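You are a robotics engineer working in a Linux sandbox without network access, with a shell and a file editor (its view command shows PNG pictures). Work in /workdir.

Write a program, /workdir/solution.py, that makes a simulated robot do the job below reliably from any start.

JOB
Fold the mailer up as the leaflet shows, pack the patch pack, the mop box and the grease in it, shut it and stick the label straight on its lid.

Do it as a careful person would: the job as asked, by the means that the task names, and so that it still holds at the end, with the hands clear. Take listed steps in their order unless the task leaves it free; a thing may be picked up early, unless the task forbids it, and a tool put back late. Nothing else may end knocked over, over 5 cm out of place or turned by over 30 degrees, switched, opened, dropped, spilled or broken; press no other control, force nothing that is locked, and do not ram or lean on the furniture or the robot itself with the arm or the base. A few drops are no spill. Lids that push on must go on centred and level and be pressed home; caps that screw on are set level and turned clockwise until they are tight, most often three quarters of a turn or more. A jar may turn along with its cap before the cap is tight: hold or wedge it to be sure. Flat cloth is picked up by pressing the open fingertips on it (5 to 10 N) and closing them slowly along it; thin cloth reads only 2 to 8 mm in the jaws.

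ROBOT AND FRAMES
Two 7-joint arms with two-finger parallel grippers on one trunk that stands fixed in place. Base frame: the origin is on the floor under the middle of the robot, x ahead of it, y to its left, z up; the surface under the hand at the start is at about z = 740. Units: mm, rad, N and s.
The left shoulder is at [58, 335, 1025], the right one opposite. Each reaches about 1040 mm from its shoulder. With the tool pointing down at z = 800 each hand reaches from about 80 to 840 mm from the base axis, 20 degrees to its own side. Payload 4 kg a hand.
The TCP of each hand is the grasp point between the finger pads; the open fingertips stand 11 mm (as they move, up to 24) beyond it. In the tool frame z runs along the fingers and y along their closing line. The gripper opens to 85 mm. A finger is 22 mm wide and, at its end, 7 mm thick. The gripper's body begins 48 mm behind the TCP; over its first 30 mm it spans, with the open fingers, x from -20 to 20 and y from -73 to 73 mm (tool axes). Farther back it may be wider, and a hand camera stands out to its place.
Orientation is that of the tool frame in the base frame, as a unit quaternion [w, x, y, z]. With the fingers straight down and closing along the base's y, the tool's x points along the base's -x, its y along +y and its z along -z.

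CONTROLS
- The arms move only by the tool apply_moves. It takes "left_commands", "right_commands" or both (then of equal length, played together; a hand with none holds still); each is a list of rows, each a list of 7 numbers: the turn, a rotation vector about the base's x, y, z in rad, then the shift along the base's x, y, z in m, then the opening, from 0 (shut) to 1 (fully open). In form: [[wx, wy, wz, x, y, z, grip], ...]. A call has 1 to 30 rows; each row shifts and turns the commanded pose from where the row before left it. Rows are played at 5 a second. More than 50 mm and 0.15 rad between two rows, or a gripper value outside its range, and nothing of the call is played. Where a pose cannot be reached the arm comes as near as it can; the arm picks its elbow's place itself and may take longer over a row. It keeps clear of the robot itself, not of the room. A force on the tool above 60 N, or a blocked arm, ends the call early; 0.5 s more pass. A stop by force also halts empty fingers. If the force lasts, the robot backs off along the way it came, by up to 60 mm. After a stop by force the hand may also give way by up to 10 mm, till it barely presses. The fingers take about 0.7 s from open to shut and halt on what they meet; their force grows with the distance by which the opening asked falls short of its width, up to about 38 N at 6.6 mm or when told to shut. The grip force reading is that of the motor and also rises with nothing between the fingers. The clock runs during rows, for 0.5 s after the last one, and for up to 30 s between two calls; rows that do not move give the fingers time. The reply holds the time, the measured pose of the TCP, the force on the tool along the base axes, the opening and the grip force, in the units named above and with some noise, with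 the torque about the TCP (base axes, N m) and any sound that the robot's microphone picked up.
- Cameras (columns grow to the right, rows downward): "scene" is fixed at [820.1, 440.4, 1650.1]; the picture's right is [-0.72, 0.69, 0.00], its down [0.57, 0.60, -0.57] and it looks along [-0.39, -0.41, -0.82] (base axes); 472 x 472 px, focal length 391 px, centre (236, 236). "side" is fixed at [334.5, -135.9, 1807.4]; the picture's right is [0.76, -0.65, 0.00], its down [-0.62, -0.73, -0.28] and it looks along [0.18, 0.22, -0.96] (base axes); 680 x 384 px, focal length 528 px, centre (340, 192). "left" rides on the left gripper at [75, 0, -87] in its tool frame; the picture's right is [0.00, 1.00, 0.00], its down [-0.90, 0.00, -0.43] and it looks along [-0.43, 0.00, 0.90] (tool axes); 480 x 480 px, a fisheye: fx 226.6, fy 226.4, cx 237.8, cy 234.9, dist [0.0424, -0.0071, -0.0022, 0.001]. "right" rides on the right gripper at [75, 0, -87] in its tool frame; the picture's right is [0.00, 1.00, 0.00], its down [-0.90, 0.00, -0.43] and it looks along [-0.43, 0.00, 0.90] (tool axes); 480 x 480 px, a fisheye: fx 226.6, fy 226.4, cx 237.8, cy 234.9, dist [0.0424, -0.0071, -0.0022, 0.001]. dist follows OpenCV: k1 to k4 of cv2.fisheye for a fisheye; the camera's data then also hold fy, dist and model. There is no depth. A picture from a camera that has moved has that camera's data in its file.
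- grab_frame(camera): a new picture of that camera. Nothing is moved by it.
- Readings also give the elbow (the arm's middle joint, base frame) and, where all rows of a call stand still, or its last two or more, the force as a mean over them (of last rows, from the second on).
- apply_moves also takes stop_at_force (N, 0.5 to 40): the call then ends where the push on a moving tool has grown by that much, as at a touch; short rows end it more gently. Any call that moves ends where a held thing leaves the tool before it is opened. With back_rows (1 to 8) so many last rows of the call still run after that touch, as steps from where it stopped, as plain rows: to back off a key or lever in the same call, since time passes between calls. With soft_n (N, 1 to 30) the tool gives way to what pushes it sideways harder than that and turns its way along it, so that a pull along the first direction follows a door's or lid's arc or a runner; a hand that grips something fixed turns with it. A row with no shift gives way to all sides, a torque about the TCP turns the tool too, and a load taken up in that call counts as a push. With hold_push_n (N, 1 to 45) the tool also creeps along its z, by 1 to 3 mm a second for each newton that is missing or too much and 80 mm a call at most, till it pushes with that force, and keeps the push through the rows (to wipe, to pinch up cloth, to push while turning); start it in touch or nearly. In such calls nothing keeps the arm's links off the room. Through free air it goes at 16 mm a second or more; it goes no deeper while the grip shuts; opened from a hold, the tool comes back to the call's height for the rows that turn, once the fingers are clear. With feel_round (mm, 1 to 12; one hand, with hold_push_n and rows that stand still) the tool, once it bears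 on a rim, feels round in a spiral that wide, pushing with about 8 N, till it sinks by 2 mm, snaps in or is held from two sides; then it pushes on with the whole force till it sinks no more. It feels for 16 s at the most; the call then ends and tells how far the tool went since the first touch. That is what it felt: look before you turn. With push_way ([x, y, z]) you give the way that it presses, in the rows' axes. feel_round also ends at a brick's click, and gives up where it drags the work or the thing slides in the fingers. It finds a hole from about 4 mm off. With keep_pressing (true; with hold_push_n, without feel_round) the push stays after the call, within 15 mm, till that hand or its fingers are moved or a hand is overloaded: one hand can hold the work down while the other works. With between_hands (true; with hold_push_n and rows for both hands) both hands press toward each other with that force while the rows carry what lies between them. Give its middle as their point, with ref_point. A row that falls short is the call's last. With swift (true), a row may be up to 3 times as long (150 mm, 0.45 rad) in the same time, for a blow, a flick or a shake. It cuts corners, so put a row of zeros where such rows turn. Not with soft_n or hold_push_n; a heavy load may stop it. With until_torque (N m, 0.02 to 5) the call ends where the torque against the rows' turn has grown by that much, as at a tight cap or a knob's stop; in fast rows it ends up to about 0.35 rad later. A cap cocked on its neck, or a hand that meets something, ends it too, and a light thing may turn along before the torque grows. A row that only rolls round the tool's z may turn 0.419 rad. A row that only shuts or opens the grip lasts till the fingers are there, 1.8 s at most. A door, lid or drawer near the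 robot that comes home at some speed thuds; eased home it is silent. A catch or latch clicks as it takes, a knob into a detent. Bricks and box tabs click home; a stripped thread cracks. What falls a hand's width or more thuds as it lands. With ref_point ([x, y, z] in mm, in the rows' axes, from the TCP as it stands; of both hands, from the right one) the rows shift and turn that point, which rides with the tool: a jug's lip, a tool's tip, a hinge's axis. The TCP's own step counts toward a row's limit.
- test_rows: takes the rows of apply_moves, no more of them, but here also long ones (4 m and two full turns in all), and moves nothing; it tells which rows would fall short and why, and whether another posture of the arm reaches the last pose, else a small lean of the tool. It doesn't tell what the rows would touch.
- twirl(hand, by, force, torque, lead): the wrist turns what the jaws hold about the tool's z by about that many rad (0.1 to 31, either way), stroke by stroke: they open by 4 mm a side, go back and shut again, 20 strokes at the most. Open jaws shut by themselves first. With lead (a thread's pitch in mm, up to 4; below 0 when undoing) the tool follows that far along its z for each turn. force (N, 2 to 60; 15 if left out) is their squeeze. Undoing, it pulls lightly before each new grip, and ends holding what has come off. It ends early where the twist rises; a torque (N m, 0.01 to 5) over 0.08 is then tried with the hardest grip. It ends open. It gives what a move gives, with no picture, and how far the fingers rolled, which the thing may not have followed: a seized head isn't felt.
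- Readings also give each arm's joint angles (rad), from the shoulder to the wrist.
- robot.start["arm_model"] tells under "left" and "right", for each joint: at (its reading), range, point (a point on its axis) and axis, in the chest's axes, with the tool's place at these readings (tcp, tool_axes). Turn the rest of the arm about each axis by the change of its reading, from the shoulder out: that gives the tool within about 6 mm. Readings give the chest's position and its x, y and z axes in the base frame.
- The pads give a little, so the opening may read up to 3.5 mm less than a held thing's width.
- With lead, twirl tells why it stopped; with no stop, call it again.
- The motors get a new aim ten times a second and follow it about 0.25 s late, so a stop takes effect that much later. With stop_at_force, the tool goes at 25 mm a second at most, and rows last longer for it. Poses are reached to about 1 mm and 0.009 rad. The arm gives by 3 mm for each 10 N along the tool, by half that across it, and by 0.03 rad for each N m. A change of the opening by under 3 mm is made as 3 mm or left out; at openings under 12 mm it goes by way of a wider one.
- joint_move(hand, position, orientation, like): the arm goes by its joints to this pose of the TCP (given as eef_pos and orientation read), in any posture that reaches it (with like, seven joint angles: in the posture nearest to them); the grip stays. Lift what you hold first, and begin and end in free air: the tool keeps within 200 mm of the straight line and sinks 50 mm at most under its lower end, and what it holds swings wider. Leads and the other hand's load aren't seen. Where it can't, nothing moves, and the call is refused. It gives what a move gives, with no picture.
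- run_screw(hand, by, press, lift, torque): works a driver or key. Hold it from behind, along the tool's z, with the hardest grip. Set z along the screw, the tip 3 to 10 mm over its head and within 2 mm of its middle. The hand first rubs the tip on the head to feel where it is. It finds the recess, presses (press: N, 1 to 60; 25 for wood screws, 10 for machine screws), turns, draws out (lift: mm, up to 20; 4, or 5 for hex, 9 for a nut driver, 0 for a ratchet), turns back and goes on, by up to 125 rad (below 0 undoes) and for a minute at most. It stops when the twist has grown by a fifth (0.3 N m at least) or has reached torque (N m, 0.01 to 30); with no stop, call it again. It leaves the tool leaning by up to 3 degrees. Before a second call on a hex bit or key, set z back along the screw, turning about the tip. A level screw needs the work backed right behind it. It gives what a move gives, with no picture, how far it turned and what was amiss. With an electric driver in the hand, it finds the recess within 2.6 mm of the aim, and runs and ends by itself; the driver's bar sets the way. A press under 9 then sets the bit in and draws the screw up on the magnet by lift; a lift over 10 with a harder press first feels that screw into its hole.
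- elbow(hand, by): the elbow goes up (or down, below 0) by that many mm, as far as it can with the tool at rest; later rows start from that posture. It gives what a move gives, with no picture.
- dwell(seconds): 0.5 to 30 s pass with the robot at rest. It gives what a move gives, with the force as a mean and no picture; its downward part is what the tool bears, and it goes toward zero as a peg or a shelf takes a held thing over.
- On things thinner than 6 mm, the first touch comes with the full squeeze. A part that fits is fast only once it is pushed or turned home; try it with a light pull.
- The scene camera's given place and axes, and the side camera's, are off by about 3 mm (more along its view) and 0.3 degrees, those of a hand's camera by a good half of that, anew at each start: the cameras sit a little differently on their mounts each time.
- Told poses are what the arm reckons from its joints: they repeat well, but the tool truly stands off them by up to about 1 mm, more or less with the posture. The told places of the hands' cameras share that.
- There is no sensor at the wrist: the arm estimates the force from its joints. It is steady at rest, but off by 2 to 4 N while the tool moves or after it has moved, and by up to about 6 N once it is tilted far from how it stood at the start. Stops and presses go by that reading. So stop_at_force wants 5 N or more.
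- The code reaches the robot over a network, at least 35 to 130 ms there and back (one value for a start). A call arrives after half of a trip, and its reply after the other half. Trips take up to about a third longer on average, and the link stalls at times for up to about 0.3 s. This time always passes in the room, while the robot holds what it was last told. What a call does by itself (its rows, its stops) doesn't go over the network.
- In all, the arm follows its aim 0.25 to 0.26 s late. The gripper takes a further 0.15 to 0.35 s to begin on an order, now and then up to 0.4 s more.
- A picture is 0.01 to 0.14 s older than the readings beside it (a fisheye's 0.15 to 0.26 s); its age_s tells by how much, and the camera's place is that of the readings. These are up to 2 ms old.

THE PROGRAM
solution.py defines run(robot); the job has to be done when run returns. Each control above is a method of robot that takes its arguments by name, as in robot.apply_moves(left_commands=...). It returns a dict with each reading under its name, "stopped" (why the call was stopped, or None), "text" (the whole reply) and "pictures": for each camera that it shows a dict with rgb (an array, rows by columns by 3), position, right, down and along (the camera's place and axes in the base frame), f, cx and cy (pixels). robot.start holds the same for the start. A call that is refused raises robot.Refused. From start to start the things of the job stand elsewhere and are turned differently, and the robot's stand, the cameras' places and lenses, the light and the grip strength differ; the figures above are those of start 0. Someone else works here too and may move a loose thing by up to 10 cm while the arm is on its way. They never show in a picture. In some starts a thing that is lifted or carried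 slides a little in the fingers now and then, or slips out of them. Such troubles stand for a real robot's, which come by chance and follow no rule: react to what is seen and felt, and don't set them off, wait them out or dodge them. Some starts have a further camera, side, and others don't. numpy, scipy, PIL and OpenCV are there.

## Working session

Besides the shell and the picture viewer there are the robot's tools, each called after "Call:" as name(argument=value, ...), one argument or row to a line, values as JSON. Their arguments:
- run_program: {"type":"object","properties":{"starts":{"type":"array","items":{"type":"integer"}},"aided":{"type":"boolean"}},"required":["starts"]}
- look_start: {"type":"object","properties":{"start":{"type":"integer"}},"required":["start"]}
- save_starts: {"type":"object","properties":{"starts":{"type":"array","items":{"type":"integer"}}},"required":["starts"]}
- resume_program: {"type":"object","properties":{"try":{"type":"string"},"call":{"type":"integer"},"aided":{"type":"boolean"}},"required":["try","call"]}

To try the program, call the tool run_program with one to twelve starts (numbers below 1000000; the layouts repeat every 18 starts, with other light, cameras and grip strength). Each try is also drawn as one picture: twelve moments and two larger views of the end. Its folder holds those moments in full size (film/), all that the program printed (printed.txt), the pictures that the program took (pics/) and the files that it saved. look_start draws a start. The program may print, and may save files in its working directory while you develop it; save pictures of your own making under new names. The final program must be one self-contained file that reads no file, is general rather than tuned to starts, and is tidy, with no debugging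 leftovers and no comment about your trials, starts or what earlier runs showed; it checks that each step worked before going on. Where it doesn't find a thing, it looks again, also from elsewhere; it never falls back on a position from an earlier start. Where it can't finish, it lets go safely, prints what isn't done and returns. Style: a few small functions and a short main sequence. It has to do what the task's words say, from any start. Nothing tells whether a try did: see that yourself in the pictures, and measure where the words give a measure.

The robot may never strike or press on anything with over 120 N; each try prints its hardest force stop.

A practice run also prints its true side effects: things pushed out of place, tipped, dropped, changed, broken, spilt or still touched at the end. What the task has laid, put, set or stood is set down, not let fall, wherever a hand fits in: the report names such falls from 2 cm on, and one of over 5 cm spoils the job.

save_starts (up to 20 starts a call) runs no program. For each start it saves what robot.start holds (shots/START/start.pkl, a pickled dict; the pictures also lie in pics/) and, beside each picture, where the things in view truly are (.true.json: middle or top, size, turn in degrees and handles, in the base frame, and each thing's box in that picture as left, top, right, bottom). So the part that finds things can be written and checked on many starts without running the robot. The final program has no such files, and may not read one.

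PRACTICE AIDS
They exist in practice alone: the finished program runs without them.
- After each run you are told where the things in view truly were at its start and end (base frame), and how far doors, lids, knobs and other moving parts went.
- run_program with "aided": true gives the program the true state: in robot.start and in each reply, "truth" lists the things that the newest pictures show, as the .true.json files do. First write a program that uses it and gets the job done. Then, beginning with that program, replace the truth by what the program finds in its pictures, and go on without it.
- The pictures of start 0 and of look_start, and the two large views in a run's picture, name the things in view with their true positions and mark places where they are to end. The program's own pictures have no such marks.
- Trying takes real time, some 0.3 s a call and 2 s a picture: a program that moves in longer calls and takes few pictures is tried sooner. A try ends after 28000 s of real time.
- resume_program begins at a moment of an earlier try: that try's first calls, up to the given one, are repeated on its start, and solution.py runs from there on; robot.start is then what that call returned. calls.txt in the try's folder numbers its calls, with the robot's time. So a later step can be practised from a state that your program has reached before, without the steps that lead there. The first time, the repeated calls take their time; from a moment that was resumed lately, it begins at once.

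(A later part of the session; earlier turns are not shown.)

```bash
cd /workdir; cat src/d_fold.py src/e_pack.py
```

```text
# ---------------------------------------------------------------- folding the tray

def against(box, point, normal, R, gap=0.0):
    """The pose in which the fingertips just touch a plane at this point of the mailer's frame."""
    n = unit(normal)
    return box.pose(np.asarray(point) + n * (11 * abs(R[:, 0] @ n) + (gap / 2 + 7.3) * abs(R[:, 1] @ n)), R, gap)


def inward(hand, by=25):
    """Tool axes for a hand that leans to its own side with its camera toward the middle."""
    return lean(SIDE[hand] * by, 0, -SIDE[hand] * X)


def aside(box, hand, gap=0.0):
    """A waiting place above the hand's own side of the mailer."""
    return box.pose([SIDE[hand] * 230, -30, 170], inward(hand, 20), gap)


def hold_down(arms, box, hand, u, v, R, gap, force=28):
    """Presses the blank onto the table with two fingertips."""
    spot = [against(box, [u, v, height], Z, R, gap) for height in (110, 30, 6)]
    arms.move({hand: spot[:2]})
    arms.move({hand: spot[2]}, speed=60)
    arms.press(hand, force)


def rock_blank(arms, box):
    """Creases the blank behind its floor, so that both ends can stand off the table."""
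    R = axes(-Z, Y)

    def edge(angle, radius):
        cos, sin = polar(angle)
        return box.pose([50, 45.5 - radius * cos, radius * sin - 1], R, 20)

    arms.move({"right": [box.pose([50, -135, height], R, 20) for height in (120, 10)]})
    hold_down(arms, box, "left", 10, 108, inward("left", 35), 70, 20)
    arms.move({"right": [edge(0, 178), edge(0, 160)]}, speed=40)
    arms.move({"right": [edge(angle, 160) for angle in sweep(5, 60, 5)]}, speed=100)
    note('rocked')  #D
    arms.move({"right": [edge(angle, 160) for angle in (50, 40, 30)] + [edge(25, 205)]}, speed=150)
    note('let go')  #D
    R = lean(0, -38, -X)
    arms.move({"right": [box.pose([45, -160, 60], axes(-Z, -X)), box.pose([45, -150, 20], R), box.pose([45, -98, 7], R)]})
    arms.release("left", 60)
    spot = [against(box, [0, 44, height], Z, inward("left", 35), 14) for height in (65, 45, 6)]
    arms.move({"left": spot[:2]})
    arms.move({"left": spot[2]}, speed=50)
    arms.press("left", 28)
    note('propped', 'right')  #D


def fold_front(arms, box):
    """Folds the front wall well past upright, from where it springs back to nearly upright."""
    def push(angle):
        cos, sin = polar(angle)
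        R = lean(0, np.interp(angle, [60, 150], [-38, -20]), -X)
        n = np.array([0, -sin, -cos])
        return against(box, np.array([45, -56.5 - 45 * cos, 1.4 + 45 * sin]) + 1.4 * n, n, R)

    arms.move({"right": [push(angle) for angle in sweep(25, 144)]}, speed=120)
    arms.wait(8)
    note('front over', 'left')  #D
    arms.move({"right": [push(angle) for angle in sweep(144, 60)] + [push(60).shifted(130 * Z)]})
    arms.release("left", 100)
    note('front done', 'left')  #D


def behind_lid(box, angle, out=0):
    """The pose of a left finger behind the lid; once that lies forward, on the back wall itself."""
    cos, sin = polar(angle)
    n = np.array([0, sin, -cos])
    u = np.interp(angle, [100, 125], [-116, -40]) - out
    radius = np.interp(angle, [118, 136], [120, 50])
    R = lean(np.interp(angle, [70, 105], [-45, -35]), np.interp(angle, [30, 90, 115, 140], [0, 30, 30, 10]), X)
    return against(box, np.array([u, 56.5 + radius * cos, 1.4 + radius * sin]) + 1.4 * n, n, R)


def swing_lid(arms, box, first, last, seconds):
    """Swings the back wall and lid forward, holds them there and lets them spring back."""
    start = behind_lid(box, first, 55)
    arms.move({"left": [start.shifted(100 * Z), start, behind_lid(box, first)]})
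    arms.move({"left": [behind_lid(box, angle) for angle in sweep(first, last, 6)]}, speed=160)
    arms.wait(seconds)
    note(f'back at {last}', 'left scene')  #D
    rest = 0.6 * last - 14
    arms.move({"left": [behind_lid(box, angle) for angle in sweep(last, rest, 6)] + [behind_lid(box, rest, 60)]})
    note('back let go', 'left')  #D


def raise_front(bench):
    bench.arms.go_home("left")
    bench.arms.go_home("right", upright=True)
    rock_blank(bench.arms, bench.box)
    fold_front(bench.arms, Frame(*bench.box.point([0, 6, 0]), bench.box.yaw))


def raise_back(bench):
    arms, box = bench.arms, bench.box
    arms.go_home("right", upright=True)
    hold_down(arms, box, "right", -30, -4, lean(30, 0, X), 30)
    swing_lid(arms, box, 9, 84, 2)
    arms.release("right", 100)
    hold_down(arms, box, "right", 195, 0, lean(8, 0, X), 75, 30)
    swing_lid(arms, box, 22, 156, 8)
    arms.release("right", 100)
    arms.move({"left": aside(box, "left")})


def nudge_back(arms, box):
    """Sets the back wall upright once more, so that its ears lie low."""
    start = behind_lid(box, 62, 55)
    arms.move({"left": [aside(box, "left"), start] + [behind_lid(box, angle) for angle in sweep(62, 98)]})
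    note('nudged', 'left')  #D
    arms.move({"left": [behind_lid(box, 70), behind_lid(box, 70, 55), aside(box, "left")]})
    note('nudge done', 'left')  #D


def wall_grip(box, hand, gap, height=25):
    """The pose of a hand round the front wall, on its own side of the middle."""
    tilt = turn(X, 3)
    return box.pose([0, -56.5, 0] + tilt @ [SIDE[hand] * 18, 0, height], tilt @ inward(hand, 40), gap)


def slide_tray(bench, hand, x, y):
    """Slides the tray, which this hand holds by its front wall, to a place and squares it up."""
    bench.mailer.update(x=x, y=y, yaw=-90)
    bench.arms.move({hand: wall_grip(bench.box, hand, 0, 26)}, speed=80)


@contextmanager
def holding(bench, hand, x, y):
    """Holds the tray by its front wall at this place while the other hand works on it."""
    arms = bench.arms
    arms.go_home(*HANDS)
    arms.move({hand: [wall_grip(bench.box, hand, 44, 120), wall_grip(bench.box, hand, 44)]})
    arms.grip(hand, 0)
    note('wall gripped')  #D
    slide_tray(bench, hand, x, y)
    note('carried', OTHER[hand])  #D
    yield
    arms.move({hand: wall_grip(bench.box, hand, 0)})
    arms.grip(hand, 30)
    arms.move({hand: [wall_grip(bench.box, hand, 30, 120), aside(bench.box, hand)]})


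def fold_flap(arms, box, hand, hinge, end, radius, last):
    """Turns an ear or wing in about its upright hinge; end is -1 at the front, 1 at the back."""
    s = SIDE[hand]

    def push(angle, off=0.0):
        cos, sin = polar(angle)
        swing = turn(Z, -s * end * np.interp(angle, [30, 150], [0, 35]) * (end > 0))
        n = np.array([s * sin, end * cos, 0])
        return against(box, hinge + radius * np.array([s * cos, -end * sin, 0]) + (1.4 + off) * n, n, swing @ inward(hand, 45))

    start = push(0, 20)
    arms.move({hand: [start.shifted(box.R @ [s * 45, 0, 45]), start] + [push(angle) for angle in sweep(0, last, 12)]}, speed=150)
    arms.wait(3)
    note(f'flap {hand} {end} over', hand)  #D
    arms.move({hand: [push(angle) for angle in sweep(last, 80, 15)] + [push(80).shifted(box.R @ [s * 70, 0, 20])]})
    note(f'flap {hand} {end} rest', hand)  #D


def fold_ears(bench, hand):
    with holding(bench, OTHER[hand], 545, bench.middle):
        arms, box, s = bench.arms, bench.box, SIDE[hand]
        arms.move({OTHER[hand]: wall_grip(box, OTHER[hand], 0, 20), hand: box.pose([s * 200, 40, 110], inward(hand, 45))})
        fold_flap(arms, box, hand, np.array([s * 95, 61.5, 30]), 1, 38, 158)
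        fold_flap(arms, box, hand, np.array([s * 95, -58.3, 36]), -1, 38, 152)
        arms.move({hand: aside(box, hand)})
        if hand == "left":
            nudge_back(arms, box)


def tipped(box, hand, degrees):
    """The mailer's frame with the hand's side raised, resting on the opposite edge of its floor."""
    s = SIDE[hand]
    frame, edge = Frame(*box.origin, box.yaw), np.array([-s * 98.3, 0, 0])
    frame.R = box.R @ turn(Y, -s * degrees)
    frame.origin = box.point(edge) - frame.R @ edge
    return frame


def roll_side(arms, box, hand):
    """Raises an outer wall and rolls its inner wall over the ears until the tabs take."""
    s, holder = SIDE[hand], OTHER[hand]

    def lift(angle, v=-48):
        cos, sin = polar(angle)
        tip = [s * (109 + 70 * cos), v, 1.4 + 70 * sin - np.interp(angle, [32, 60, 90], [26, 19, 5])]
        return box.pose(tip, lean(s * 30, -35, Y))

    def roll(angle):
        cos, sin = polar(angle)
        out = np.interp(angle, [0, 45, 105, 172], [30, 35, 35, 0])
        R = lean(s * out, np.interp(angle, [0, 60], [-35, -22]), Y)
        radius = np.interp(angle, [120, 155, 180], [40, 49, 47])
        u = np.interp(angle, [60, 120], [98.3, 91.5]) - radius * sin + np.interp(angle, [0, 90, 180], [12, 6, 1.4]) * cos
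        w = 59.5 + radius * cos + np.interp(angle, [0, 90, 180], [0, 4, 0])
        gap = max(0.0, (101 - u) / polar(out)[0])
        return box.pose([s * (u + gap / 2 * polar(out)[0]), np.interp(angle, [0, 45, 150], [-48, -30, -10]), w - gap / 2 * polar(out)[1]], R, gap)

    under = lift(32, -85)
    arms.move({holder: wall_grip(tipped(box, hand, 10), holder, 0, 23), hand: [under.shifted(90 * Z), under]})
    arms.move({hand: lift(32)}, speed=80)
    arms.move({holder: wall_grip(box, holder, 0, 19)}, speed=40)
    arms.move({hand: [lift(angle) for angle in sweep(32, 90)] + [roll(angle) for angle in sweep(0, 180)]}, speed=110)
    arms.move({hand: roll(180).shifted(0, gap=0)})
    arms.wait()
    note('squeezed', hand)  #D
    top = box.pose([s * 93, 4, 71], lean(0, -22, Y))
    arms.move({hand: [roll(180).shifted(0, gap=26)] * 2 + [top.shifted(10 * Z, gap=26)] + [top.shifted(10 * Z)] * 3 + [top]})
    arms.press(hand, 32)
    note('pressed', hand)  #D
    arms.release(hand, 40)
    arms.move({hand: aside(box, hand)})


def fold_side(bench, hand):
    with holding(bench, OTHER[hand], 580, bench.middle + (-15 if hand == "left" else 50)):
        roll_side(bench.arms, bench.box, hand)
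        slide_tray(bench, OTHER[hand], 555, bench.middle)


# ---------------------------------------------------------------- packing

SLOTS = {"patch pack": (-24, -38), "mop box": (28, 39), "grease": (5, 0)}


def way_in(bench, hand, place, slot):
    """The stops from an item's place, low and clear of the lid, over a side wall to its slot."""
    s, (x, y, _), yaw = SIDE[hand], place.origin, place.yaw
    stops = [(x, y, 38, yaw)]
    if x > 510:
        stops += [(x, bench.middle - s * 247, 38, yaw), (510, bench.middle - s * 247, 38, yaw)]
        x = 510
    beside = bench.middle - s * 175
    return stops + [(x, beside, 38, yaw), (510, beside, 38, (yaw + slot.yaw) / 2), (slot.origin[0], beside, 38, slot.yaw),
                    (slot.origin[0], beside + s * 25, 71, slot.yaw), (*slot.origin[:2], 71, slot.yaw)]


def pack(bench, name):
    """Sets an item on the tray's floor and shoves it on toward a side wall, where the open hand has no room."""
    arms, box, (u, shove) = bench.arms, bench.box, SLOTS[name]
    hand, place = pick(bench, name)

    def slot(offset=0.0):
        return Frame(*box.point([u + offset, 3, 2.8]), box.yaw + 90 + 180 * SIDE[hand])

    carry_item(bench, hand, way_in(bench, hand, place, slot()))
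    set_down(arms, hand, slot())
    note('set down', item=(name, slot()))  #D
    arms.move({hand: arms.aim[hand].shifted(26 * Z)}, speed=80)
    if shove:
        behind, play = -np.sign(shove) * (SIZES[name][1] / 2 + 12.5), -np.sign(shove) * 5
        arms.grip(hand, 0)
        arms.move({hand: item_grip(slot(behind + play), 0, 24)})
        arms.move({hand: [item_grip(slot(behind + offset), 0) for offset in (play, shove, shove + play)]}, speed=50)
    arms.move({hand: [arms.aim[hand].shifted(110 * Z), box.pose([SIDE[hand] * 170, -40, 200], box.R.T @ arms.aim[hand].R)]})


def packed(bench, name):
    """Whether this item is seen to lie between the tray's walls."""
    bench.locate()
    bench.items[name] = bench.seek(name, partial(find_item, name=name), bench.z, bench.arms.look(*HANDS))
    note('packed', item=(name, bench.items[name]))  #D
    return (np.abs(bench.box.local(footprint(name, bench.items[name]))[:, :2]) < [97, 63]).all()
```

```bash
cd /workdir; cat src/f_shut.py src/g_label.py src/h_main.py src/dev.py dev.sh mk.sh tmp/p2.py tmp/ed.py
```

```text
# ---------------------------------------------------------------- shutting

def lid_frame(box, degrees):
    """A frame on the lid's hinge: w runs up the lid and v out of its back; 90 degrees is shut."""
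    frame = Frame(*box.point([0, 57, 59.5]), box.yaw)
    frame.R = box.R @ turn(X, degrees)
    return frame


def fold_tuck(arms, box):
    """Takes the tuck flap by its left end and turns it down."""
    way = unit([-1, 0, 0.1])

    def grip(angle, gap, out=0):
        frame = lid_frame(box, -3 - angle / 13)
        frame.origin, frame.R = frame.point([0, 0, 109.7]), frame.R @ turn(X, angle)
        return frame.pose([-56, 0, 34] + out * way, axes(-way, -Z), gap)

    beside = box.pose([-170, 50, 225], axes(-way, Y), 56)
    arms.move({"left": [beside, grip(0, 56, 80), grip(0, 56)]})
    arms.move({"left": [grip(0, 0)] * 3}, speed=100)
    note('tuck gripped', 'right')  #D
    arms.move({"left": [grip(angle, 0) for angle in sweep(0, 126)]})
    arms.wait(3)
    note('tuck over', 'right')  #D
    arms.move({"left": [grip(angle, 0) for angle in sweep(126, 70)] + [grip(70, 30)] * 3 + [grip(70, 30, 80)]})
    note('tuck rest', 'right')  #D
    arms.move({"left": aside(box, "left")})


def turn_tuck(bench):
    with holding(bench, "right", 545, bench.middle - 65):
        fold_tuck(bench.arms, bench.box)


def fold_wing(bench, hand):
    with holding(bench, OTHER[hand], 545, bench.middle - 65 * (hand == "left")):
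        arms, box, s = bench.arms, bench.box, SIDE[hand]
        arms.move({OTHER[hand]: wall_grip(box, OTHER[hand], 0, 20), hand: box.pose([s * 215, 50, 180], inward(hand, 45))})
        fold_flap(arms, box, hand, np.array([s * 87, 61, 111]), 1, 38, 168)
        arms.move({hand: aside(box, hand)})


def hold_side(arms, box, hand):
    """Holds the tray down by the top of a side wall, clear of the lid's way."""
    s = SIDE[hand]
    spots = [box.pose([s * u, 0, height], lean(s * 24, 0, s * X), 45) for u, height in ((170, 130), (112, 85), (103.5, 65))]
    arms.move({hand: [box.pose([s * 200, -30, 170], lean(s * 14, 0, Y), 45)] + spots})
    arms.press(hand, 30)


def shut_lid(arms, box, hand):
    """Brings the lid down with one finger while the other guides the tuck flap in behind the front wall."""
    s = SIDE[hand]

    def over(angle, gap=85, tilt=12, tuck=None, out=0):
        lid = lid_frame(Frame(0, 0, 0, 0), angle)
        rear = lid.point([s * 50, 1.4 + out, 67])
        if tuck:
            span = lid.point([s * 50, 0, 109.7] + turn(X, tuck) @ [0, 1.4, 36]) - rear
            gap, tilt = np.linalg.norm(span), np.degrees(np.arctan2(span[2], -span[1]))
        R = turn(X, -tilt) @ lean(s * 22, 0, s * X)
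        return box.pose(rear + turn(X, -tilt) @ [0, -gap / 2, 2], R, gap)

    start = over(-6, out=10)
    arms.move({hand: [box.pose([s * 130, 0, 240], lean(s * 20, 0, Y), 85), start.shifted(90 * Z), start]})
    arms.move({hand: [over(angle) for angle in sweep(-6, 52)] + [over(52, tilt=20)]}, speed=120)
    note('lid 52', hand)  #D
    arms.move({hand: [over(52, tuck=angle) for angle in sweep(50, 120)]}, speed=60)
    note('narrowed', hand)  #D
    arms.move({hand: [over(angle, tuck=120) for angle in sweep(52, 70, 4)]}, speed=50)
    note('lid 72', hand)  #D
    arms.move({hand: [over(73, 60, -12), over(74, 85, 0)]}, speed=60)
    note('opened', hand)  #D
    arms.move({hand: [over(angle, tilt=5) for angle in sweep(76, 88, 4)]}, speed=50)
    note('lid 88', hand)  #D
    arms.press(hand, 20)
    note('lid pressed', hand)  #D
    arms.release(hand, 60)
    note('lid free', hand)  #D


def shut(bench):
    hold_side(bench.arms, bench.box, "left")
    shut_lid(bench.arms, bench.box, "right")
    bench.arms.release("left", 60)


# ---------------------------------------------------------------- the label

def label_grip(place, gap, pitch, u=0.0, w=0.0):
    """The pose of the left hand round the near left corner of a label that lies in this frame."""
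    return place.pose([u - 24, -20, w], turn(Y, pitch) @ turn(Z, 15) @ axes(X, Y), gap)


def dab(arms, place, u, gap=30):
    """Presses the label onto the lid with the two tips of the right hand."""
    R = lean(12, 0, -X)
    arms.move({"right": [against(place, [u, 0, height], Z, R, gap) for height in (14, 4)]}, speed=100)
    arms.press("right", 10)
    arms.release("right", 14 * Z)


def lay_label(arms, place):
    """Sets the label's free end on the lid and lowers the rest after it."""
    def lower(slope):
        cos, sin = polar(slope)
        return label_grip(place, 0, 36, 69 * (1 - cos), 69 * sin)

    arms.move({"left": [lower(42).shifted(40 * Z), lower(42).shifted(6 * Z)]})
    note('over lid', 'right')  #D
    arms.move({"left": [lower(slope) for slope in sweep(42, 30)]}, speed=25)
    note('touched', 'right')  #D
    arms.move({"left": [lower(slope) for slope in sweep(30, 11)]}, speed=25)
    note('lowered', 'right left')  #D


# ---------------------------------------------------------------- the job

def in_the_way(bench):
    needed = needed_room(bench)
    return [name for name, place in bench.items.items() if needed[paint([footprint(name, place)], 0)].any()]


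def arrange(bench):
    """Takes one step toward a clear table with the blank in its place."""
    blocking = in_the_way(bench)
    if blocking:
        park(bench, blocking[0], needed_room(bench))
    else:
        slide_blank(bench)


def arranged(bench):
    bench.arms.go_home(*HANDS, upright=True)
    views = bench.arms.look(*HANDS)
    bench.mailer = bench.seek("blank", find_blank, bench.z, views)
    bench.items = {name: bench.seek(name, partial(find_item, name=name), bench.z, views) for name in SIZES}
    note('arranged?', figures=bench.mailer)  #D
    return not in_the_way(bench) and np.abs(bench.goal.local(bench.box.point([[0, 0, 0], [0, 150, 0]])) - [[0, 0, 0], [0, 150, 0]]).max() < 8


def folded(angles, bench):
    """Whether these creases are seen to stand at about these angles."""
    bench.locate(**angles)
    return all(abs(bench.mailer[name] - angle) < 20 for name, angle in angles.items())


def steps_of_job():
    """Each step's name, what is done for it, how it is checked and how often it may be tried."""
    yield "lay the blank ready", arrange, arranged, 10
    yield "raise the front wall", raise_front, partial(folded, {"floor": 19, "front": 80, "back": 19}), 2
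    yield "raise the back wall", raise_back, partial(folded, {"floor": 0, "back": 78}), 2
    for hand in ("right", "left"):
        yield f"fold the {hand} ears in", partial(fold_ears, hand=hand), partial(folded, {f"{hand} front ear": 88, f"{hand} back ear": 85}), 2
    for hand in ("left", "right"):
        yield f"roll the {hand} wall", partial(fold_side, hand=hand), partial(folded, {f"{hand} outer": 90, f"{hand} top": 93, f"{hand} inner": 86}), 3
    for name in SLOTS:
        yield f"pack the {name}", partial(pack, name=name), partial(packed, name=name), 5
    yield "fold the tuck flap", turn_tuck, partial(folded, {"tuck": 66}), 3
    for hand in ("left", "right"):
        yield f"fold the {hand} wing", partial(fold_wing, hand=hand), partial(folded, {f"{hand} wing": 92}), 3
    yield "shut the lid", shut, partial(folded, {"lid": 90, "tuck": 90}), 2


def see_through(bench, action, worked, tries):
    """Does a step until it is seen to have worked."""
    for _ in range(tries):
        try:
            action(bench)
        except Trouble as trouble:
            print("Interrupted:", trouble)
            bench.arms.let_go()
        if worked(bench):
            return
    raise Trouble("it was not seen to work")

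# ---- development aids
import pickle, os
np.set_printoptions(precision=1,suppress=True,linewidth=200)
SHORT={'front':('mailer front wall','F'),'back':('mailer back wall','B'),'lid':('mailer lid','lid'),'tuck':('mailer tuck flap','tuck')}
for s,c in(('left','l'),('right','r')):
    for m,n,k in(('front ear','front ear','FE'),('back ear','back ear','BE'),('outer','outer wall','O'),('top','wall top','T'),('inner','inner wall','I'),('wing','lid wing','W')): SHORT[f'{s} {m}']=(f'mailer {s} {n}',c+k)
LOG=open('notes.txt','w'); DEV={}
def say(*a): print(*a,file=LOG,flush=True)
class Spy:
    def __init__(s,robot,n0=0): s._r=robot; s.n=n0; s.start=robot.start; s.Refused=robot.Refused; s.truth={}; s.seen={}; s.note(robot.start); s.log=[]
    def note(s,r):
        new={t['name']:t for t in r.get('truth',[])}; s.seen.update(new); s.truth.update(new)
    def __getattr__(s,name):
        f=getattr(s._r,name)
        def call(**kw):
            r=f(**kw); s.n+=1
            if name not in('grab_frame','dwell'): s.seen={}
            else: s.note(r)
            if 'left_eef_pos' in r or name=='grab_frame': s.log.append((s.n,name,{k:v for k,v in r.items() if k not in('pictures','text')}))
            for line in r['text'].split('\n'):
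                if not re.match(r'(time|left_|right_|chest |taken|(left|right) joints allow|stops so far)',line) and name!='test_rows': say(f'   [{s.n}] '+line.replace('the force on the tool changed by as much as was asked; the commanded pose now lies on the row\'s line, as far along as the tool got','touch')[:170])
            return r
        return call
def V(v,n=1): return '('+','.join(f'{x:.{n}f}' for x in v)+')'
def note(tag,cam=None,figures=None,item=None,share=None):
    if 'A' not in DEV: return
    A=DEV['A']; S=A.robot; B=DEV.get('B'); M=frame_of(figures) if figures else B.box if B else None
    if cam and DEV.get('pics'):
        for c in cam.split(): S.grab_frame(camera=c)
    t=S.seen; m=t.get('mailer'); s=f'[{S.n}] {tag}: '+(f'q{share:.2f} ' if share is not None else '')
    if item:
        n,p=item; s+=f'{n} {V(p.origin[:2],0)} {p.yaw:.0f} '
        if n in t: s+=f"true{V(p.local(t[n]['centre']))} {(t[n]['yaw']-p.yaw+90)%180-90:.0f} t{t[n]['tilt']}"
    else:
        if figures: s+=f"{V(M.origin[:2],0)} {M.yaw:.1f} "+' '.join(f"{SHORT[n][1] if n in SHORT else n}={figures[n]:.0f}" for n in PANELS if abs(figures.get(n,0))>.5)+' || '
        if m and M: s+=f"M{V(M.local(m['centre']))} {(m['yaw']-M.yaw+180)%360-180:.0f} t{m['tilt']} | "
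        s+=' '.join(f"{k}={t[n]['now']:.0f}" for n,k in SHORT.values() if n in t and abs(t[n]['now'])>1.5)
    if not figures and M:
        for h in HANDS:
            p=A.measured(h); d=p.tip-A.aim[h].tip
            if p.tip[2]<970: s+=f" |{h[0]} {V(M.local(p.tip),0)} d{V(d@M.R,0)} f{V(A.force(h)@M.R,0)} g{A.reading[h+'_opening']}"
    say(s)
def run(robot):
    S=Spy(robot)
    try: main(S)
    finally: pickle.dump(S.log,open('log.pkl','wb'))
def job(S,first=0,last=99,state=None,pics=False):
    import base64,zlib
    A=DEV['A']=Arms(S); DEV['pics']=pics
    if state:
        d=pickle.loads(zlib.decompress(base64.b64decode(state))); S.n=d['n']; B=Bench.__new__(Bench); B.arms=A
        F=lambda f:Frame(*f); B.z,B.mailer,B.room=d['z'],d['mailer'],d['room']; B.middle=d['goal'][1]; B.label,B.goal=F(d['label']),F(d['goal']); B.items={n:F(f) for n,f in d['items'].items()}
        A.camera_shift=d['shift']; A.aim={h:Pose(*p) for h,p in d['aim'].items()}
    else: B=Bench(A); say('z',round(B.z,1),'goal',V(B.goal.origin,0),'label',V(B.label.origin,0),round(B.label.yaw))
    DEV['B']=B; f=lambda F:(*F.origin,F.yaw); states={}
    try:
        for i,(name,*step) in enumerate(steps_of_job()):
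            if first<=i<=last+1:
                states[i]=dict(n=S.n,z=B.z,mailer=dict(B.mailer),room=B.room,label=f(B.label),goal=f(B.goal),items={n:f(p) for n,p in B.items.items()},shift=A.camera_shift,aim={h:(p.tip,p.R,p.gap) for h,p in A.aim.items()})
                pickle.dump(states,open('states.pkl','wb'))
            if first<=i<=last:
                say(f"=== {i} {name} from call {S.n} t={A.reading['time']:.0f}"); see_through(B,*step)
        print('ALL DONE')
    except (Trouble,S.Refused) as e: print('FAILED',i,name,e); say('FAILED',e)
#!/bin/bash
# dev.sh [first last [RUNDIR]] ; PICS=1 for extra pictures
cd /workdir; python3 - "$@" <<'P'
import sys,pickle,base64,zlib,glob,os
a=sys.argv[1:]; first,last=(int(a[0]),int(a[1])) if a else (0,99); st=None
if len(a)>2:
    d=pickle.load(open(glob.glob(f'runs/{a[2]}*/states.pkl')[0],'rb'))[first]; st=base64.b64encode(zlib.compress(pickle.dumps(d))).decode(); print('resume at call',d['n'])
open('tmp/job.py','w').write(f"def main(S): job(S,{first},{last},{st!r},{bool(os.environ.get('PICS'))})\n")
P
./mk.sh tmp/job.py
#!/bin/bash
cd /workdir; cat src/[a-z]_*.py src/dev.py "$1" > solution.py; python3 -m py_compile solution.py
import sys; sys.path.insert(0,'/workdir/tmp')
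from fake import Fake
import io,contextlib,lib
from lib import *
from multiprocessing import Pool
G=lib.G; G['note']=lambda *a,**k:None
def bench(s):
    V=survey(s); sh=pickle.load(open(f'shift{s}.pkl','rb')); T=truth(s)
    for i,v in enumerate(V): v.shift=sh[i%2]
    F=Fake(s%18,quiet=True); A=Arms(F); B=Bench.__new__(Bench); B.arms=A; B.z=740
    m=T['mailer']; B.mailer=dict(x=m['centre'][0],y=m['centre'][1],z=740,yaw=m['yaw']); B.label=Frame(*T['label']['centre'],T['label']['yaw'])
    B.items={n:Frame(*T[n]['centre'][:2],740,T[n]['yaw']) for n in SIZES}; B.map_table(bare_table(V,740))
    A.look=lambda *h:None; G['fit_item']=lambda v,n,p:(p,1)
    g=A.grip
    def grip(h,gap): g(h,gap); return 20
    A.grip=grip; A.touch=lambda h,p:A.move({h:p}) and 0
    return V,F,A,B
def one(s):
    V,F,A,B=bench(s); buf=io.StringIO()
    rgb=lambda v:np.dstack([v.plan(v.picture['rgb'][...,c],740) for c in(2,1,0)])
    im=np.where(GRID[...,1:]>0,rgb(V[4]),rgb(V[5])); im[~B.room]*=.55; im[needed_room(B)]+=[40,0,0]
    im=cv2.resize(np.clip(im,0,255).astype(np.uint8)[::-1,::-1],None,fx=1.6,fy=1.6)
    P=lambda p:np.round((np.array([698,958])-np.array(p)[...,1::-1])*.4).astype(np.int32)
    with contextlib.redirect_stdout(buf):
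        A.go_home(*HANDS,upright=True)
        try:
            while in_the_way(B):
                n=in_the_way(B)[0]; a=B.items[n]; park(B,n,needed_room(B)); A.go_home(*HANDS,upright=True)
                cv2.line(im,P(a.origin),P(B.items[n].origin),(0,0,255),1); print('park',n[:3],B.items[n].origin[:2])
            for n,p in B.items.items(): cv2.polylines(im,[P(footprint(n,p))],True,(0,0,255),1)
            for k in range(3):
                n0=len(F.hist); box=B.box; slide_blank(B); off=(box.yaw+90+180)%360-180; yaw=-90+(90*np.sign(off) if abs(off)>95 else 0)
                for h in HANDS: cv2.polylines(im,[P([x[1][h][0] for x in F.hist[n0:] if x[1][h][0][2]<800])],False,(0,255,0),1)
                B.mailer=figures_of(Frame(*(B.goal.point(PIVOT)-turn(Z,yaw)@PIVOT),yaw)); A.go_home(*HANDS,upright=True)
                if yaw==-90: break
            cv2.polylines(im,[P(f) for f in mailer_faces(B.mailer)[::2]],True,(255,255,0),1)
            print('fold'); raise_front(B); A.go_home(*HANDS); raise_back(B)
            for f,h in((fold_ears,'right'),(fold_ears,'left'),(fold_side,'left'),(fold_side,'right')): print(f.__name__[5]+h[0]); f(B,h)
            A.go_home(*HANDS)
            for n in SLOTS:
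                a=B.items[n]; print('pack',n[:3]); n0=len(F.hist); pack(B,n); A.go_home(*HANDS)
                if np.linalg.norm(B.items[n].origin-a.origin)>5: print('pushed',B.items[n].origin-a.origin)
            print('tuck'); turn_tuck(B); print('wl'); fold_wing(B,'left'); print('wr'); fold_wing(B,'right'); A.go_home(*HANDS); print('shut'); shut(B)
        except Trouble as e: print('TROUBLE',e)
    cv2.putText(im,str(s%18),(5,25),0,.8,(0,0,255),2)
    return im,f'{s%18} {B.goal.origin[:2].round()} edge{GRID[B.room][:,1].min()} '+' '.join(l.split('sw')[-1].split(' ',1)[-1].replace('np.float64','') if l.startswith('  <') else '|'+l for l in buf.getvalue().splitlines())
if __name__=='__main__':
    R=Pool(2).map(one,[int(a)+18 for a in sys.argv[1:]] or range(18,36)); print('\n'.join(r[1] for r in R)); sheet([r[0] for r in R])
def sub(p,*pairs):
    p='/workdir/src/'+p if '/' not in p else p
    s=open(p).read()
    for a,b in zip(pairs[::2],pairs[1::2]):
        assert a in s,(p,a); s=s.replace(a,b)
    open(p,'w').write(s)
```

```bash
cd /workdir; cat tmp/fake.py tmp/lib.py tmp/lay.py; cd tmp; python3 lay.py; time python3 p2.py
```

```text
"dry run: a robot with arms but no physics"
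import sys,json,glob; sys.path.insert(0,'/workdir/tmp')
from arm import *
RANGE=np.array(MODEL['left']['range'])
def track(h,q,tcp,R,prev):
    for s in (.25,.5,.75,1):
        p=prev[0]+s*(tcp-prev[0]); Rs=Rot.from_rotvec(s*Rot.from_matrix(R@prev[1].T).as_rotvec()).as_matrix()@prev[1]
        for _ in range(25):
            a,b,pts,ax=fk(h,q); e=np.r_[(p-a)/1000,.3*Rot.from_matrix(Rs@b.T).as_rotvec()]
            if np.abs(e).max()<1e-4: break
            J=np.vstack([np.cross(ax,a-pts).T/1000,.3*ax.T]); free=np.ones(7)
            for _ in range(3):
                Jf=J*free; dq=Jf.T@np.linalg.solve(Jf@Jf.T+1e-5*np.eye(6),e); dq*=min(1,.2/(np.abs(dq).max()+1e-9))
                bad=(q+dq<RANGE[:,0])|(q+dq>RANGE[:,1])
                if not bad.any(): break
                free[bad]=0
            q=np.clip(q+dq,RANGE[:,0],RANGE[:,1])
    return q,np.abs(e).max()*1000
def boxdist(hl,hr):
    P=[]
    for tcp,R,gap in (hl,hr):
        g=np.array([[i,j,k] for i in(-1,0,1) for j in(-1,0,1) for k in(-1,0,1)])
        P.append([(tcp+R@c,R@r,hf,tcp+(c+(g*hf)@r.T)@R.T) for n,(c,r,hf) in hand_boxes(gap).items() if n!='wrist'])
    best=1e9
    for a,b in ((0,1),(1,0)):
        pts=np.vstack([x[3] for x in P[a]])
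        for c,r,hf,_ in P[b]: best=min(best,np.linalg.norm(np.maximum(np.abs((pts-c)@r)-hf,0),axis=1).min())
    return best
class Fake:
    class Refused(Exception): pass
    def __init__(s,start,mailer=None,quiet=False):
        d=pickle.load(open(f'/workdir/shots/{start}/start.pkl','rb')); s.n=0; s.quiet=quiet
        s.q={h:np.array(d[h+'_joint angles']) for h in HANDS}; s.gap={h:85. for h in HANDS}
        s.cmd={h:fk(h,s.q[h])[:2] for h in HANDS}; T={}
        for f in glob.glob(f'/workdir/shots/{start}/pics/*.true.json'):
            for t in json.load(open(f))['things']: T[t['name']]=t
        if mailer: T['mailer'].update(centre=[*mailer[:2],741],yaw=mailer[2])
        import os
        if os.environ.get('RES'):
            run,n=os.environ['RES'].split('@'); r=[x[2] for x in pickle.load(open(glob.glob(f'/workdir/runs/{run}*/log.pkl')[0],'rb')) if x[0]<=int(n)][-1]
            s.q={h:np.array(r[h+'_joint angles']) for h in HANDS}; s.gap={h:r[h+'_opening'] for h in HANDS}; s.cmd={h:fk(h,s.q[h])[:2] for h in HANDS}
        s.T=list(T.values()); s.start=dict(d,**s.read()); s.pics=d['pictures']; s.hist=[]
    def read(s,text=''):
        r={'stopped':None,'text':'time'+text,'truth':s.T,'time':0}
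        for h in HANDS:
            p,R,pts,_=fk(h,s.q[h]); x,y,z,w=Rot.from_matrix(R).as_quat()
            r.update({h+'_eef_pos':p,h+'_orientation':[w,x,y,z],h+'_opening':s.gap[h],h+'_force':[0,0,0],h+'_joint angles':s.q[h].copy(),h+'_elbow':pts[3],h+'_grasp_force':0})
        return r
    def apply_moves(s,**kw):
        s.n+=1; rows={h:kw[h+'_commands'] for h in HANDS if h+'_commands' in kw}; W={}
        def worst(k,v):
            if k not in W or v<W[k]: W[k]=v
        for i in range(len(next(iter(rows.values())))):
            for h,r in rows.items():
                r=r[i]; p,R=s.cmd[h]; assert np.linalg.norm(r[:3])<=.1501 and np.linalg.norm(r[3:6])<=.0501
                s.cmd[h]=(p+1000*np.array(r[3:6]),Rot.from_rotvec(r[:3]).as_matrix()@R); s.gap[h]=85*r[6]
                old=s.q[h]; s.q[h],err=track(h,old,*s.cmd[h],(p,R)); q=s.q[h]; pts=fk(h,q)[2]
                worst(h[0]+'SHORT',-err); m=np.minimum(q-RANGE[:,0],RANGE[:,1]-q); worst(h[0]+'lim',(round(m.min(),2),int(m.argmin())+1)); worst(h[0]+'jump',-np.abs(q-old).max())
                worst(h[0]+'j6',abs(q[5])); worst(h[0]+'Ez',pts[3][2])
                if h=='right': worst('wall',min(pts[3][1],pts[5][1]))
                worst(h[0]+'low',min((s.cmd[h][0]+corners(b)@s.cmd[h][1].T)[:,2].min() for n,b in hand_boxes(s.gap[h]).items() if n[:3] not in('pad','hee'))-740)
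            worst('arms',armdist(s.q['left'],s.q['right'])[0])
            if W['arms']<260: worst('hands',boxdist(*[(*s.cmd[h],s.gap[h]) for h in HANDS]))
            s.hist.append((s.n,{h:(*s.cmd[h],s.gap[h]) for h in HANDS}))
        out=[]
        for k,v in W.items():
            bad={'SHORT':lambda:v<-1,'lim':lambda:v[0]<.15,'jump':lambda:v<-.45,'j6':lambda:v<.15,'Ez':lambda:v<1000,'low':lambda:v<6}.get(k[1:]) or {'wall':lambda:v<-400,'arms':lambda:v<150,'hands':lambda:v<25}[k]
            if bad(): out.append(f'{k}={v if k[1:]=="lim" else round(float(v),2)}')
        if out or not s.quiet: print(f'  <{s.n}>',' | '.join(f"{h[0]} {np.round(s.q[h],1)} sw{swivel(h,fk(h,s.q[h])[2]):.0f}" for h in rows),*out)
        return s.read()
    def joint_move(s,hand,position,orientation,like):
        s.n+=1; w,x,y,z=orientation; R=Rot.from_quat([x,y,z,w]).as_matrix(); p=np.array(position,float)
        s.q[hand],err=track(hand,np.array(like,float),p,R,fk(hand,like)[:2]); s.cmd[hand]=(p,R); return s.read()
    def dwell(s,seconds): s.n+=1; return s.read()
    def grab_frame(s,camera): s.n+=1; return {'pictures':s.pics,'truth':s.T,'text':'time'}
if __name__=='__main__':
    import os; src=open('/workdir/solution.py').read(); os.chdir('/workdir/tmp'); G={}; exec(src,G)
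    G["HOME"]=True; G['state']=lambda *a,**k:print('--',a[1]) if '-q' not in sys.argv else None
    a=[x for x in sys.argv[1:] if x!='-q']
    F=Fake(int(a[0]),[float(x) for x in a[1:4]] or None,'-q' in sys.argv); G['run'](F); pickle.dump(F.hist,open('hist.pkl','wb'))
import sys,glob,time,pickle; sys.path.insert(0,'/workdir/tmp')
from geo import loadpic
from lay import truth
G={}; exec(''.join(open(f).read() for f in sorted(glob.glob('/workdir/src/[a-z]_*.py'))),G); globals().update({k:v for k,v in G.items() if not k.startswith('__')})
np.set_printoptions(precision=1,suppress=True,linewidth=200)
def vw(d,*ns): return [View(loadpic(glob.glob(f'/workdir/runs/{d}*/pics/{n}*.png')[0]),np.zeros(3)) for n in ns]
def draw(view,faces,s=1):
    im=cv2.resize(np.ascontiguousarray(view.picture['rgb'][...,::-1]),None,fx=s,fy=s,interpolation=cv2.INTER_CUBIC)
    for f in faces: cv2.polylines(im,[np.round(((view.project(f)+.5)*s-.5)*16).astype(np.int32)],True,(255,0,255),1,cv2.LINE_AA,4)
    return im
def sheet(ims,c=3):
    ims=list(ims)
    while len(ims)%c: ims.append(ims[0]*0)
    cv2.imwrite('/workdir/tmp/a.png',np.vstack([np.hstack(ims[i:i+c]) for i in range(0,len(ims),c)]))
def hand_pics(d): return [f for f in sorted(glob.glob(d+'/pics/*.png')) if f[-9:] in('_left.png','right.png')]
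def survey(s):
    d=glob.glob(f'/workdir/runs/03[67]_start{s}')[0]; V=[View(loadpic(f),np.zeros(3)) for f in hand_pics(d)]
    return V[:2]+V[4:]+V[2:4] if '036' in d else V
import json,glob,numpy as np
def truth(i):
    T={}
    for f in glob.glob(f'/workdir/shots/{i%18}/pics/*.true.json'):
        for t in json.load(open(f))['things']: T[t['name']]=t
    return T
if __name__=='__main__':
  for i in range(18):
    T=truth(i)
    print(i,T['mailer']['centre'],T['mailer']['yaw'],*[f"{n[:3]}({T[n]['centre'][0]:.0f},{T[n]['centre'][1]:.0f},{T[n]['yaw']:.0f})" for n in('patch pack','mop box','grease','label','pitted paddle') if n in T])
0 [537.0, 48.0, 741.0] -53.0 pat(417,320,112) mop(633,349,144) gre(414,-311,-138) lab(647,-322,-62)
1 [436.0, -46.0, 741.0] -106.0 pat(397,239,-7) mop(505,311,-136) gre(664,-246,-162) lab(569,-370,-105)
2 [513.0, 11.0, 741.0] -86.0 pat(447,342,-74) mop(643,298,56) gre(442,-358,132) lab(603,-298,-112)
3 [700.0, 21.0, 741.0] 108.0 pat(473,372,90) mop(494,198,158) gre(508,-207,6) lab(618,-292,-97) pit(515,525,-90)
4 [433.0, 39.0, 741.0] -113.0 pat(564,335,-40) mop(450,368,4) gre(465,-180,-40) lab(463,-292,-123)
5 [472.0, 7.0, 741.0] -90.0 pat(482,299,-138) mop(617,242,76) gre(625,-383,-116) lab(710,-419,-76)
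6 [508.0, 17.0, 741.0] 73.0 pat(397,326,-86) mop(546,376,170) gre(369,-291,-125) lab(479,-291,-91)
7 [494.0, 89.0, 741.0] -95.0 pat(748,287,-80) mop(573,363,-7) gre(495,-216,-25) lab(557,-344,-99)
8 [438.0, -82.0, 741.0] -77.0 pat(589,193,-118) mop(450,253,36) gre(409,-413,108) lab(515,-357,-72)
9 [416.0, -9.0, 741.0] -94.0 pat(390,305,-128) mop(498,259,5) gre(549,-260,65) lab(421,-470,-54)
10 [463.0, -57.0, 741.0] -107.0 pat(542,264,-107) mop(635,199,-121) gre(433,-342,-15) lab(543,-288,-106)
11 [521.0, 54.0, 741.0] -86.0 pat(576,365,-75) mop(473,408,77) gre(593,-319,-99) lab(659,-306,-69)
12 [453.0, -43.0, 741.0] 102.0 pat(402,263,-38) mop(645,224,-95) gre(378,-279,-131) lab(647,-331,-80)
13 [510.0, -127.0, 741.0] -18.0 pat(358,309,92) mop(587,254,-108) gre(381,-433,-149) lab(533,-400,-90)
14 [487.0, -108.0, 741.0] -93.0 pat(559,220,-3) mop(706,81,-21) gre(472,-456,-100) lab(614,-341,-93)
15 [548.0, 103.0, 741.0] -103.0 pat(451,332,78) mop(721,328,-91) gre(584,-190,117) lab(692,-289,-112) pit(515,525,-90)
16 [449.0, -16.0, 741.0] -90.0 pat(604,179,-58) mop(664,294,-84) gre(527,-419,70) lab(626,-377,-70)
17 [465.0, 83.0, 741.0] -123.0 pat(414,268,-156) mop(545,352,12) gre(427,-299,163) lab(638,-273,-81) pit(465,475,-90)
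0 [470.  59.] edge-524.0 |park pat [416. 328.] |fold |er llim=((0.08), 7) llim=((0.09), 7) llim=((0.14), 7) |el llim=((0.14), 6) |sl llim=((0.05), 4) llim=((0.09), 4) |sr rlim=((0.14), 4) |pack pat |pack mop |pack gre |tuck llim=((0.11), 6) llim=((0.14), 6) llim=((0.13), 6) llim=((0.09), 6) |wl |wr |shut
1 [440.   0.] edge-524.0 |park pat [620. 268.] |park gre [ 740. -276.] |fold |er llim=((0.06), 7) llim=((0.07), 7) llim=((0.12), 7) wall=-435.94 wall=-428.59 wall=-411.21 wall=-414.67 wall=-417.68 wall=-402.69 |el |sl llim=((0.05), 4) llim=((0.09), 4) |sr rlim=((0.07), 4) rlim=((0.12), 4) |pack pat |pack mop |pack gre wall=-411.78 wall=-421.03 wall=-424.26 |tuck wall=-409.24 |wl wall=-409.24 |wr wall=-450.95 wall=-435.93 wall=-403.24 |shut
2 [470.  44.] edge-468.0 |park mop [644. 308.] |fold |er llim=((0.1), 7) llim=((0.11), 7) |el |sl llim=((0.04), 4) llim=((0.09), 4) |sr rlim=((0.12), 4) |pack pat |pack mop |pack gre |tuck llim=((0.12), 6) llim=((0.11), 6) |wl |wr wall=-407.2 |shut
3 [470.  46.] edge-476.0 |park mop [564. 324.] |park gre [ 508. -228.] |fold |er llim=((0.1), 7) llim=((0.1), 7) |el |sl llim=((0.05), 4) llim=((0.09), 4) |sr rlim=((0.12), 4) |pack pat |pack mop |pack gre |tuck llim=((0.12), 6) llim=((0.11), 6) |wl |wr wall=-404.86 |shut
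4 [428.  50.] edge-464.0 |park gre [ 384. -228.] |fold |er llim=((0.01), 7) ljump=-0.46 llim=((0.01), 7) llim=((0.05), 7) |el |sl llim=((0.05), 4) llim=((0.09), 4) |sr rlim=((0.13), 4) |pack pat |pack mop |pack gre |TROUBLE there is no room for a hand at the grease
5 [470.   0.] edge-568.0 |park mop [616. 264.] |fold |er wall=-435.94 wall=-428.59 wall=-411.21 wall=-414.67 wall=-417.68 wall=-402.69 |el |sl llim=((0.05), 4) llim=((0.09), 4) |sr rlim=((0.07), 4) rlim=((0.12), 4) |pack pat |pack mop |pack gre wall=-400.41 wall=-464.09 wall=-462.25 wall=-455.09 wall=-455.1 wall=-455.1 wall=-455.1 wall=-455.1 wall=-455.07 |pushed [-39.5 -80.9   0. ] |tuck wall=-409.24 |wl wall=-409.24 |wr wall=-450.95 wall=-435.93 wall=-403.24 |shut
6 [444.  45.] edge-472.0 |park pat [396. 324.] |fold |er llim=((0.01), 7) llim=((0.01), 7) llim=((0.07), 7) |el |sl llim=((0.04), 4) llim=((0.09), 4) |sr rlim=((0.12), 4) |pack pat |pack mop |pack gre rj6=0.12 rlim=((0.07), 4) rj6=0.01 rlim=((0.09), 4) rj6=0.0 |pushed [-22.9 -32.8   0. ] |tuck llim=((0.12), 6) llim=((0.11), 6) |wl |wr wall=-406.55 |shut
7 [470.   0.] edge-472.0 |park gre [ 496. -276.] |fold |er wall=-435.94 wall=-428.59 wall=-411.21 wall=-414.67 wall=-417.68 wall=-402.69 |el |sl llim=((0.05), 4) llim=((0.09), 4) |sr rlim=((0.07), 4) rlim=((0.12), 4) |pack pat |pack mop |pack gre |TROUBLE there is no room for a hand at the grease
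8 [470.  10.] edge-568.0 |park pat [588. 280.] |park mop [448. 276.] |fold |er wall=-426.34 wall=-418.92 wall=-401.54 wall=-405.0 wall=-408.01 |el |sl llim=((0.05), 4) llim=((0.09), 4) |sr rlim=((0.08), 4) rlim=((0.12), 4) |pack pat |pack mop |pack gre wall=-413.19 wall=-411.28 rlim=((0.07), 4) rj6=0.03 wall=-416.31 rlim=((0.05), 4) wall=-438.69 rlim=((0.07), 4) rj6=0.01 wall=-490.82 rj6=0.05 wall=-488.09 wall=-498.78 wall=-496.85 wall=-489.24 wall=-489.27 wall=-489.26 wall=-489.27 wall=-489.27 wall=-489.21 |pushed [ 27.8 -85.6   0. ] |tuck |wl |wr wall=-441.28 wall=-426.26 |shut
9 [416.   0.] edge-568.0 |park gre [ 548. -276.] |fold rlim=((0.14), 4) |er llim=((0.02), 7) llim=((0.02), 7) llim=((0.06), 7) wall=-435.94 wall=-428.59 wall=-411.21 wall=-414.67 wall=-417.68 wall=-402.69 |el |sl llim=((0.05), 4) llim=((0.09), 4) |sr rlim=((0.07), 4) rlim=((0.12), 4) |pack pat |pack mop |pack gre wall=-420.59 wall=-423.88 |tuck wall=-409.24 |wl wall=-409.24 |wr wall=-450.95 wall=-435.93 wall=-403.24 |shut
10 [436.  53.] edge-572.0 |park pat [640. 324.] llim=((0.12), 7) llim=((0.13), 7) llim=((0.13), 7) llim=((0.09), 7) |park mop [752. 320.] |fold |er llim=((0.0), 7) llim=((0.0), 7) llim=((0.05), 7) |el llim=((0.14), 6) |sl llim=((0.05), 4) llim=((0.09), 4) |sr rlim=((0.13), 4) |pack pat |pack mop |pack gre |tuck llim=((0.11), 6) llim=((0.14), 6) llim=((0.1), 6) |wl |wr |shut
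11 [514.  65.] edge-472.0 |fold |er |el llim=((0.13), 6) |sl llim=((0.05), 4) llim=((0.09), 4) |sr |pack pat |pack mop |pack gre wall=-408.09 wall=-411.96 wall=-417.65 wall=-417.95 wall=-418.84 wall=-418.72 wall=-418.7 wall=-416.82 |pushed [-14.1 -88.9   0. ] |tuck llim=((0.1), 6) llim=((0.14), 6) llim=((0.12), 6) llim=((0.08), 6) |wl |wr |shut
12 [452.  23.] edge-528.0 |park pat [400. 292.] |park mop [644. 288.] |park gre [ 376. -280.] |fold |er llim=((0.07), 7) llim=((0.07), 7) llim=((0.13), 7) wall=-413.48 wall=-406.06 |el |sl llim=((0.05), 4) llim=((0.09), 4) |sr rlim=((0.09), 4) rlim=((0.14), 4) |pack pat |pack mop |pack gre wall=-403.67 wall=-407.98 |tuck llim=((0.14), 6) |wl |wr wall=-428.42 wall=-413.4 |shut
13 [460.   0.] edge-580.0 |park mop [588. 272.] |fold |er llim=((0.13), 7) llim=((0.13), 7) wall=-435.94 wall=-428.59 wall=-411.21 wall=-414.67 wall=-417.68 wall=-402.69 |el |sl llim=((0.05), 4) llim=((0.09), 4) |sr rlim=((0.07), 4) rlim=((0.12), 4) |pack pat |pack mop |pack gre wall=-433.24 wall=-432.2 wall=-428.04 wall=-428.92 wall=-431.55 wall=-431.24 wall=-431.18 wall=-428.08 |tuck wall=-409.24 |wl wall=-409.24 |wr wall=-450.95 wall=-435.93 wall=-403.24 |shut
14 [470.   0.] edge-624.0 |park pat [744. 268.] |TROUBLE there is no free place for the mop box
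15 [470.  53.] edge-476.0 |park pat [452. 352.] |park mop [720. 328.] |park gre [ 584. -224.] |fold |er llim=((0.09), 7) llim=((0.09), 7) |el llim=((0.14), 6) |sl llim=((0.05), 4) llim=((0.09), 4) |sr rlim=((0.13), 4) |pack pat |pack mop |pack gre |tuck llim=((0.11), 6) llim=((0.14), 6) llim=((0.1), 6) |wl |wr |shut
16 [470.   0.] edge-568.0 |park pat [572. 268.] |fold |er wall=-435.94 wall=-428.59 wall=-411.21 wall=-414.67 wall=-417.68 wall=-402.69 |el |sl llim=((0.05), 4) llim=((0.09), 4) |sr rlim=((0.07), 4) rlim=((0.12), 4) |pack pat |pack mop |pack gre wall=-419.2 wall=-416.81 wall=-410.29 wall=-456.79 wall=-454.4 wall=-447.37 wall=-447.39 wall=-447.38 wall=-447.39 wall=-447.39 wall=-447.35 |pushed [-13.7 -37.6   0. ] |tuck wall=-409.24 |wl wall=-409.24 |wr wall=-450.95 wall=-435.93 wall=-403.24 |shut
17 [470.  65.] edge-520.0 |park pat [400. 336.] |fold |er llim=((0.08), 7) llim=((0.08), 7) llim=((0.13), 7) |el llim=((0.13), 6) |sl llim=((0.05), 4) llim=((0.09), 4) |sr |pack pat |pack mop |pack gre |tuck llim=((0.1), 6) llim=((0.14), 6) llim=((0.12), 6) llim=((0.08), 6) |wl |wr |shut
real	0m52.628s
user	1m36.754s
sys	0m0.363s
```

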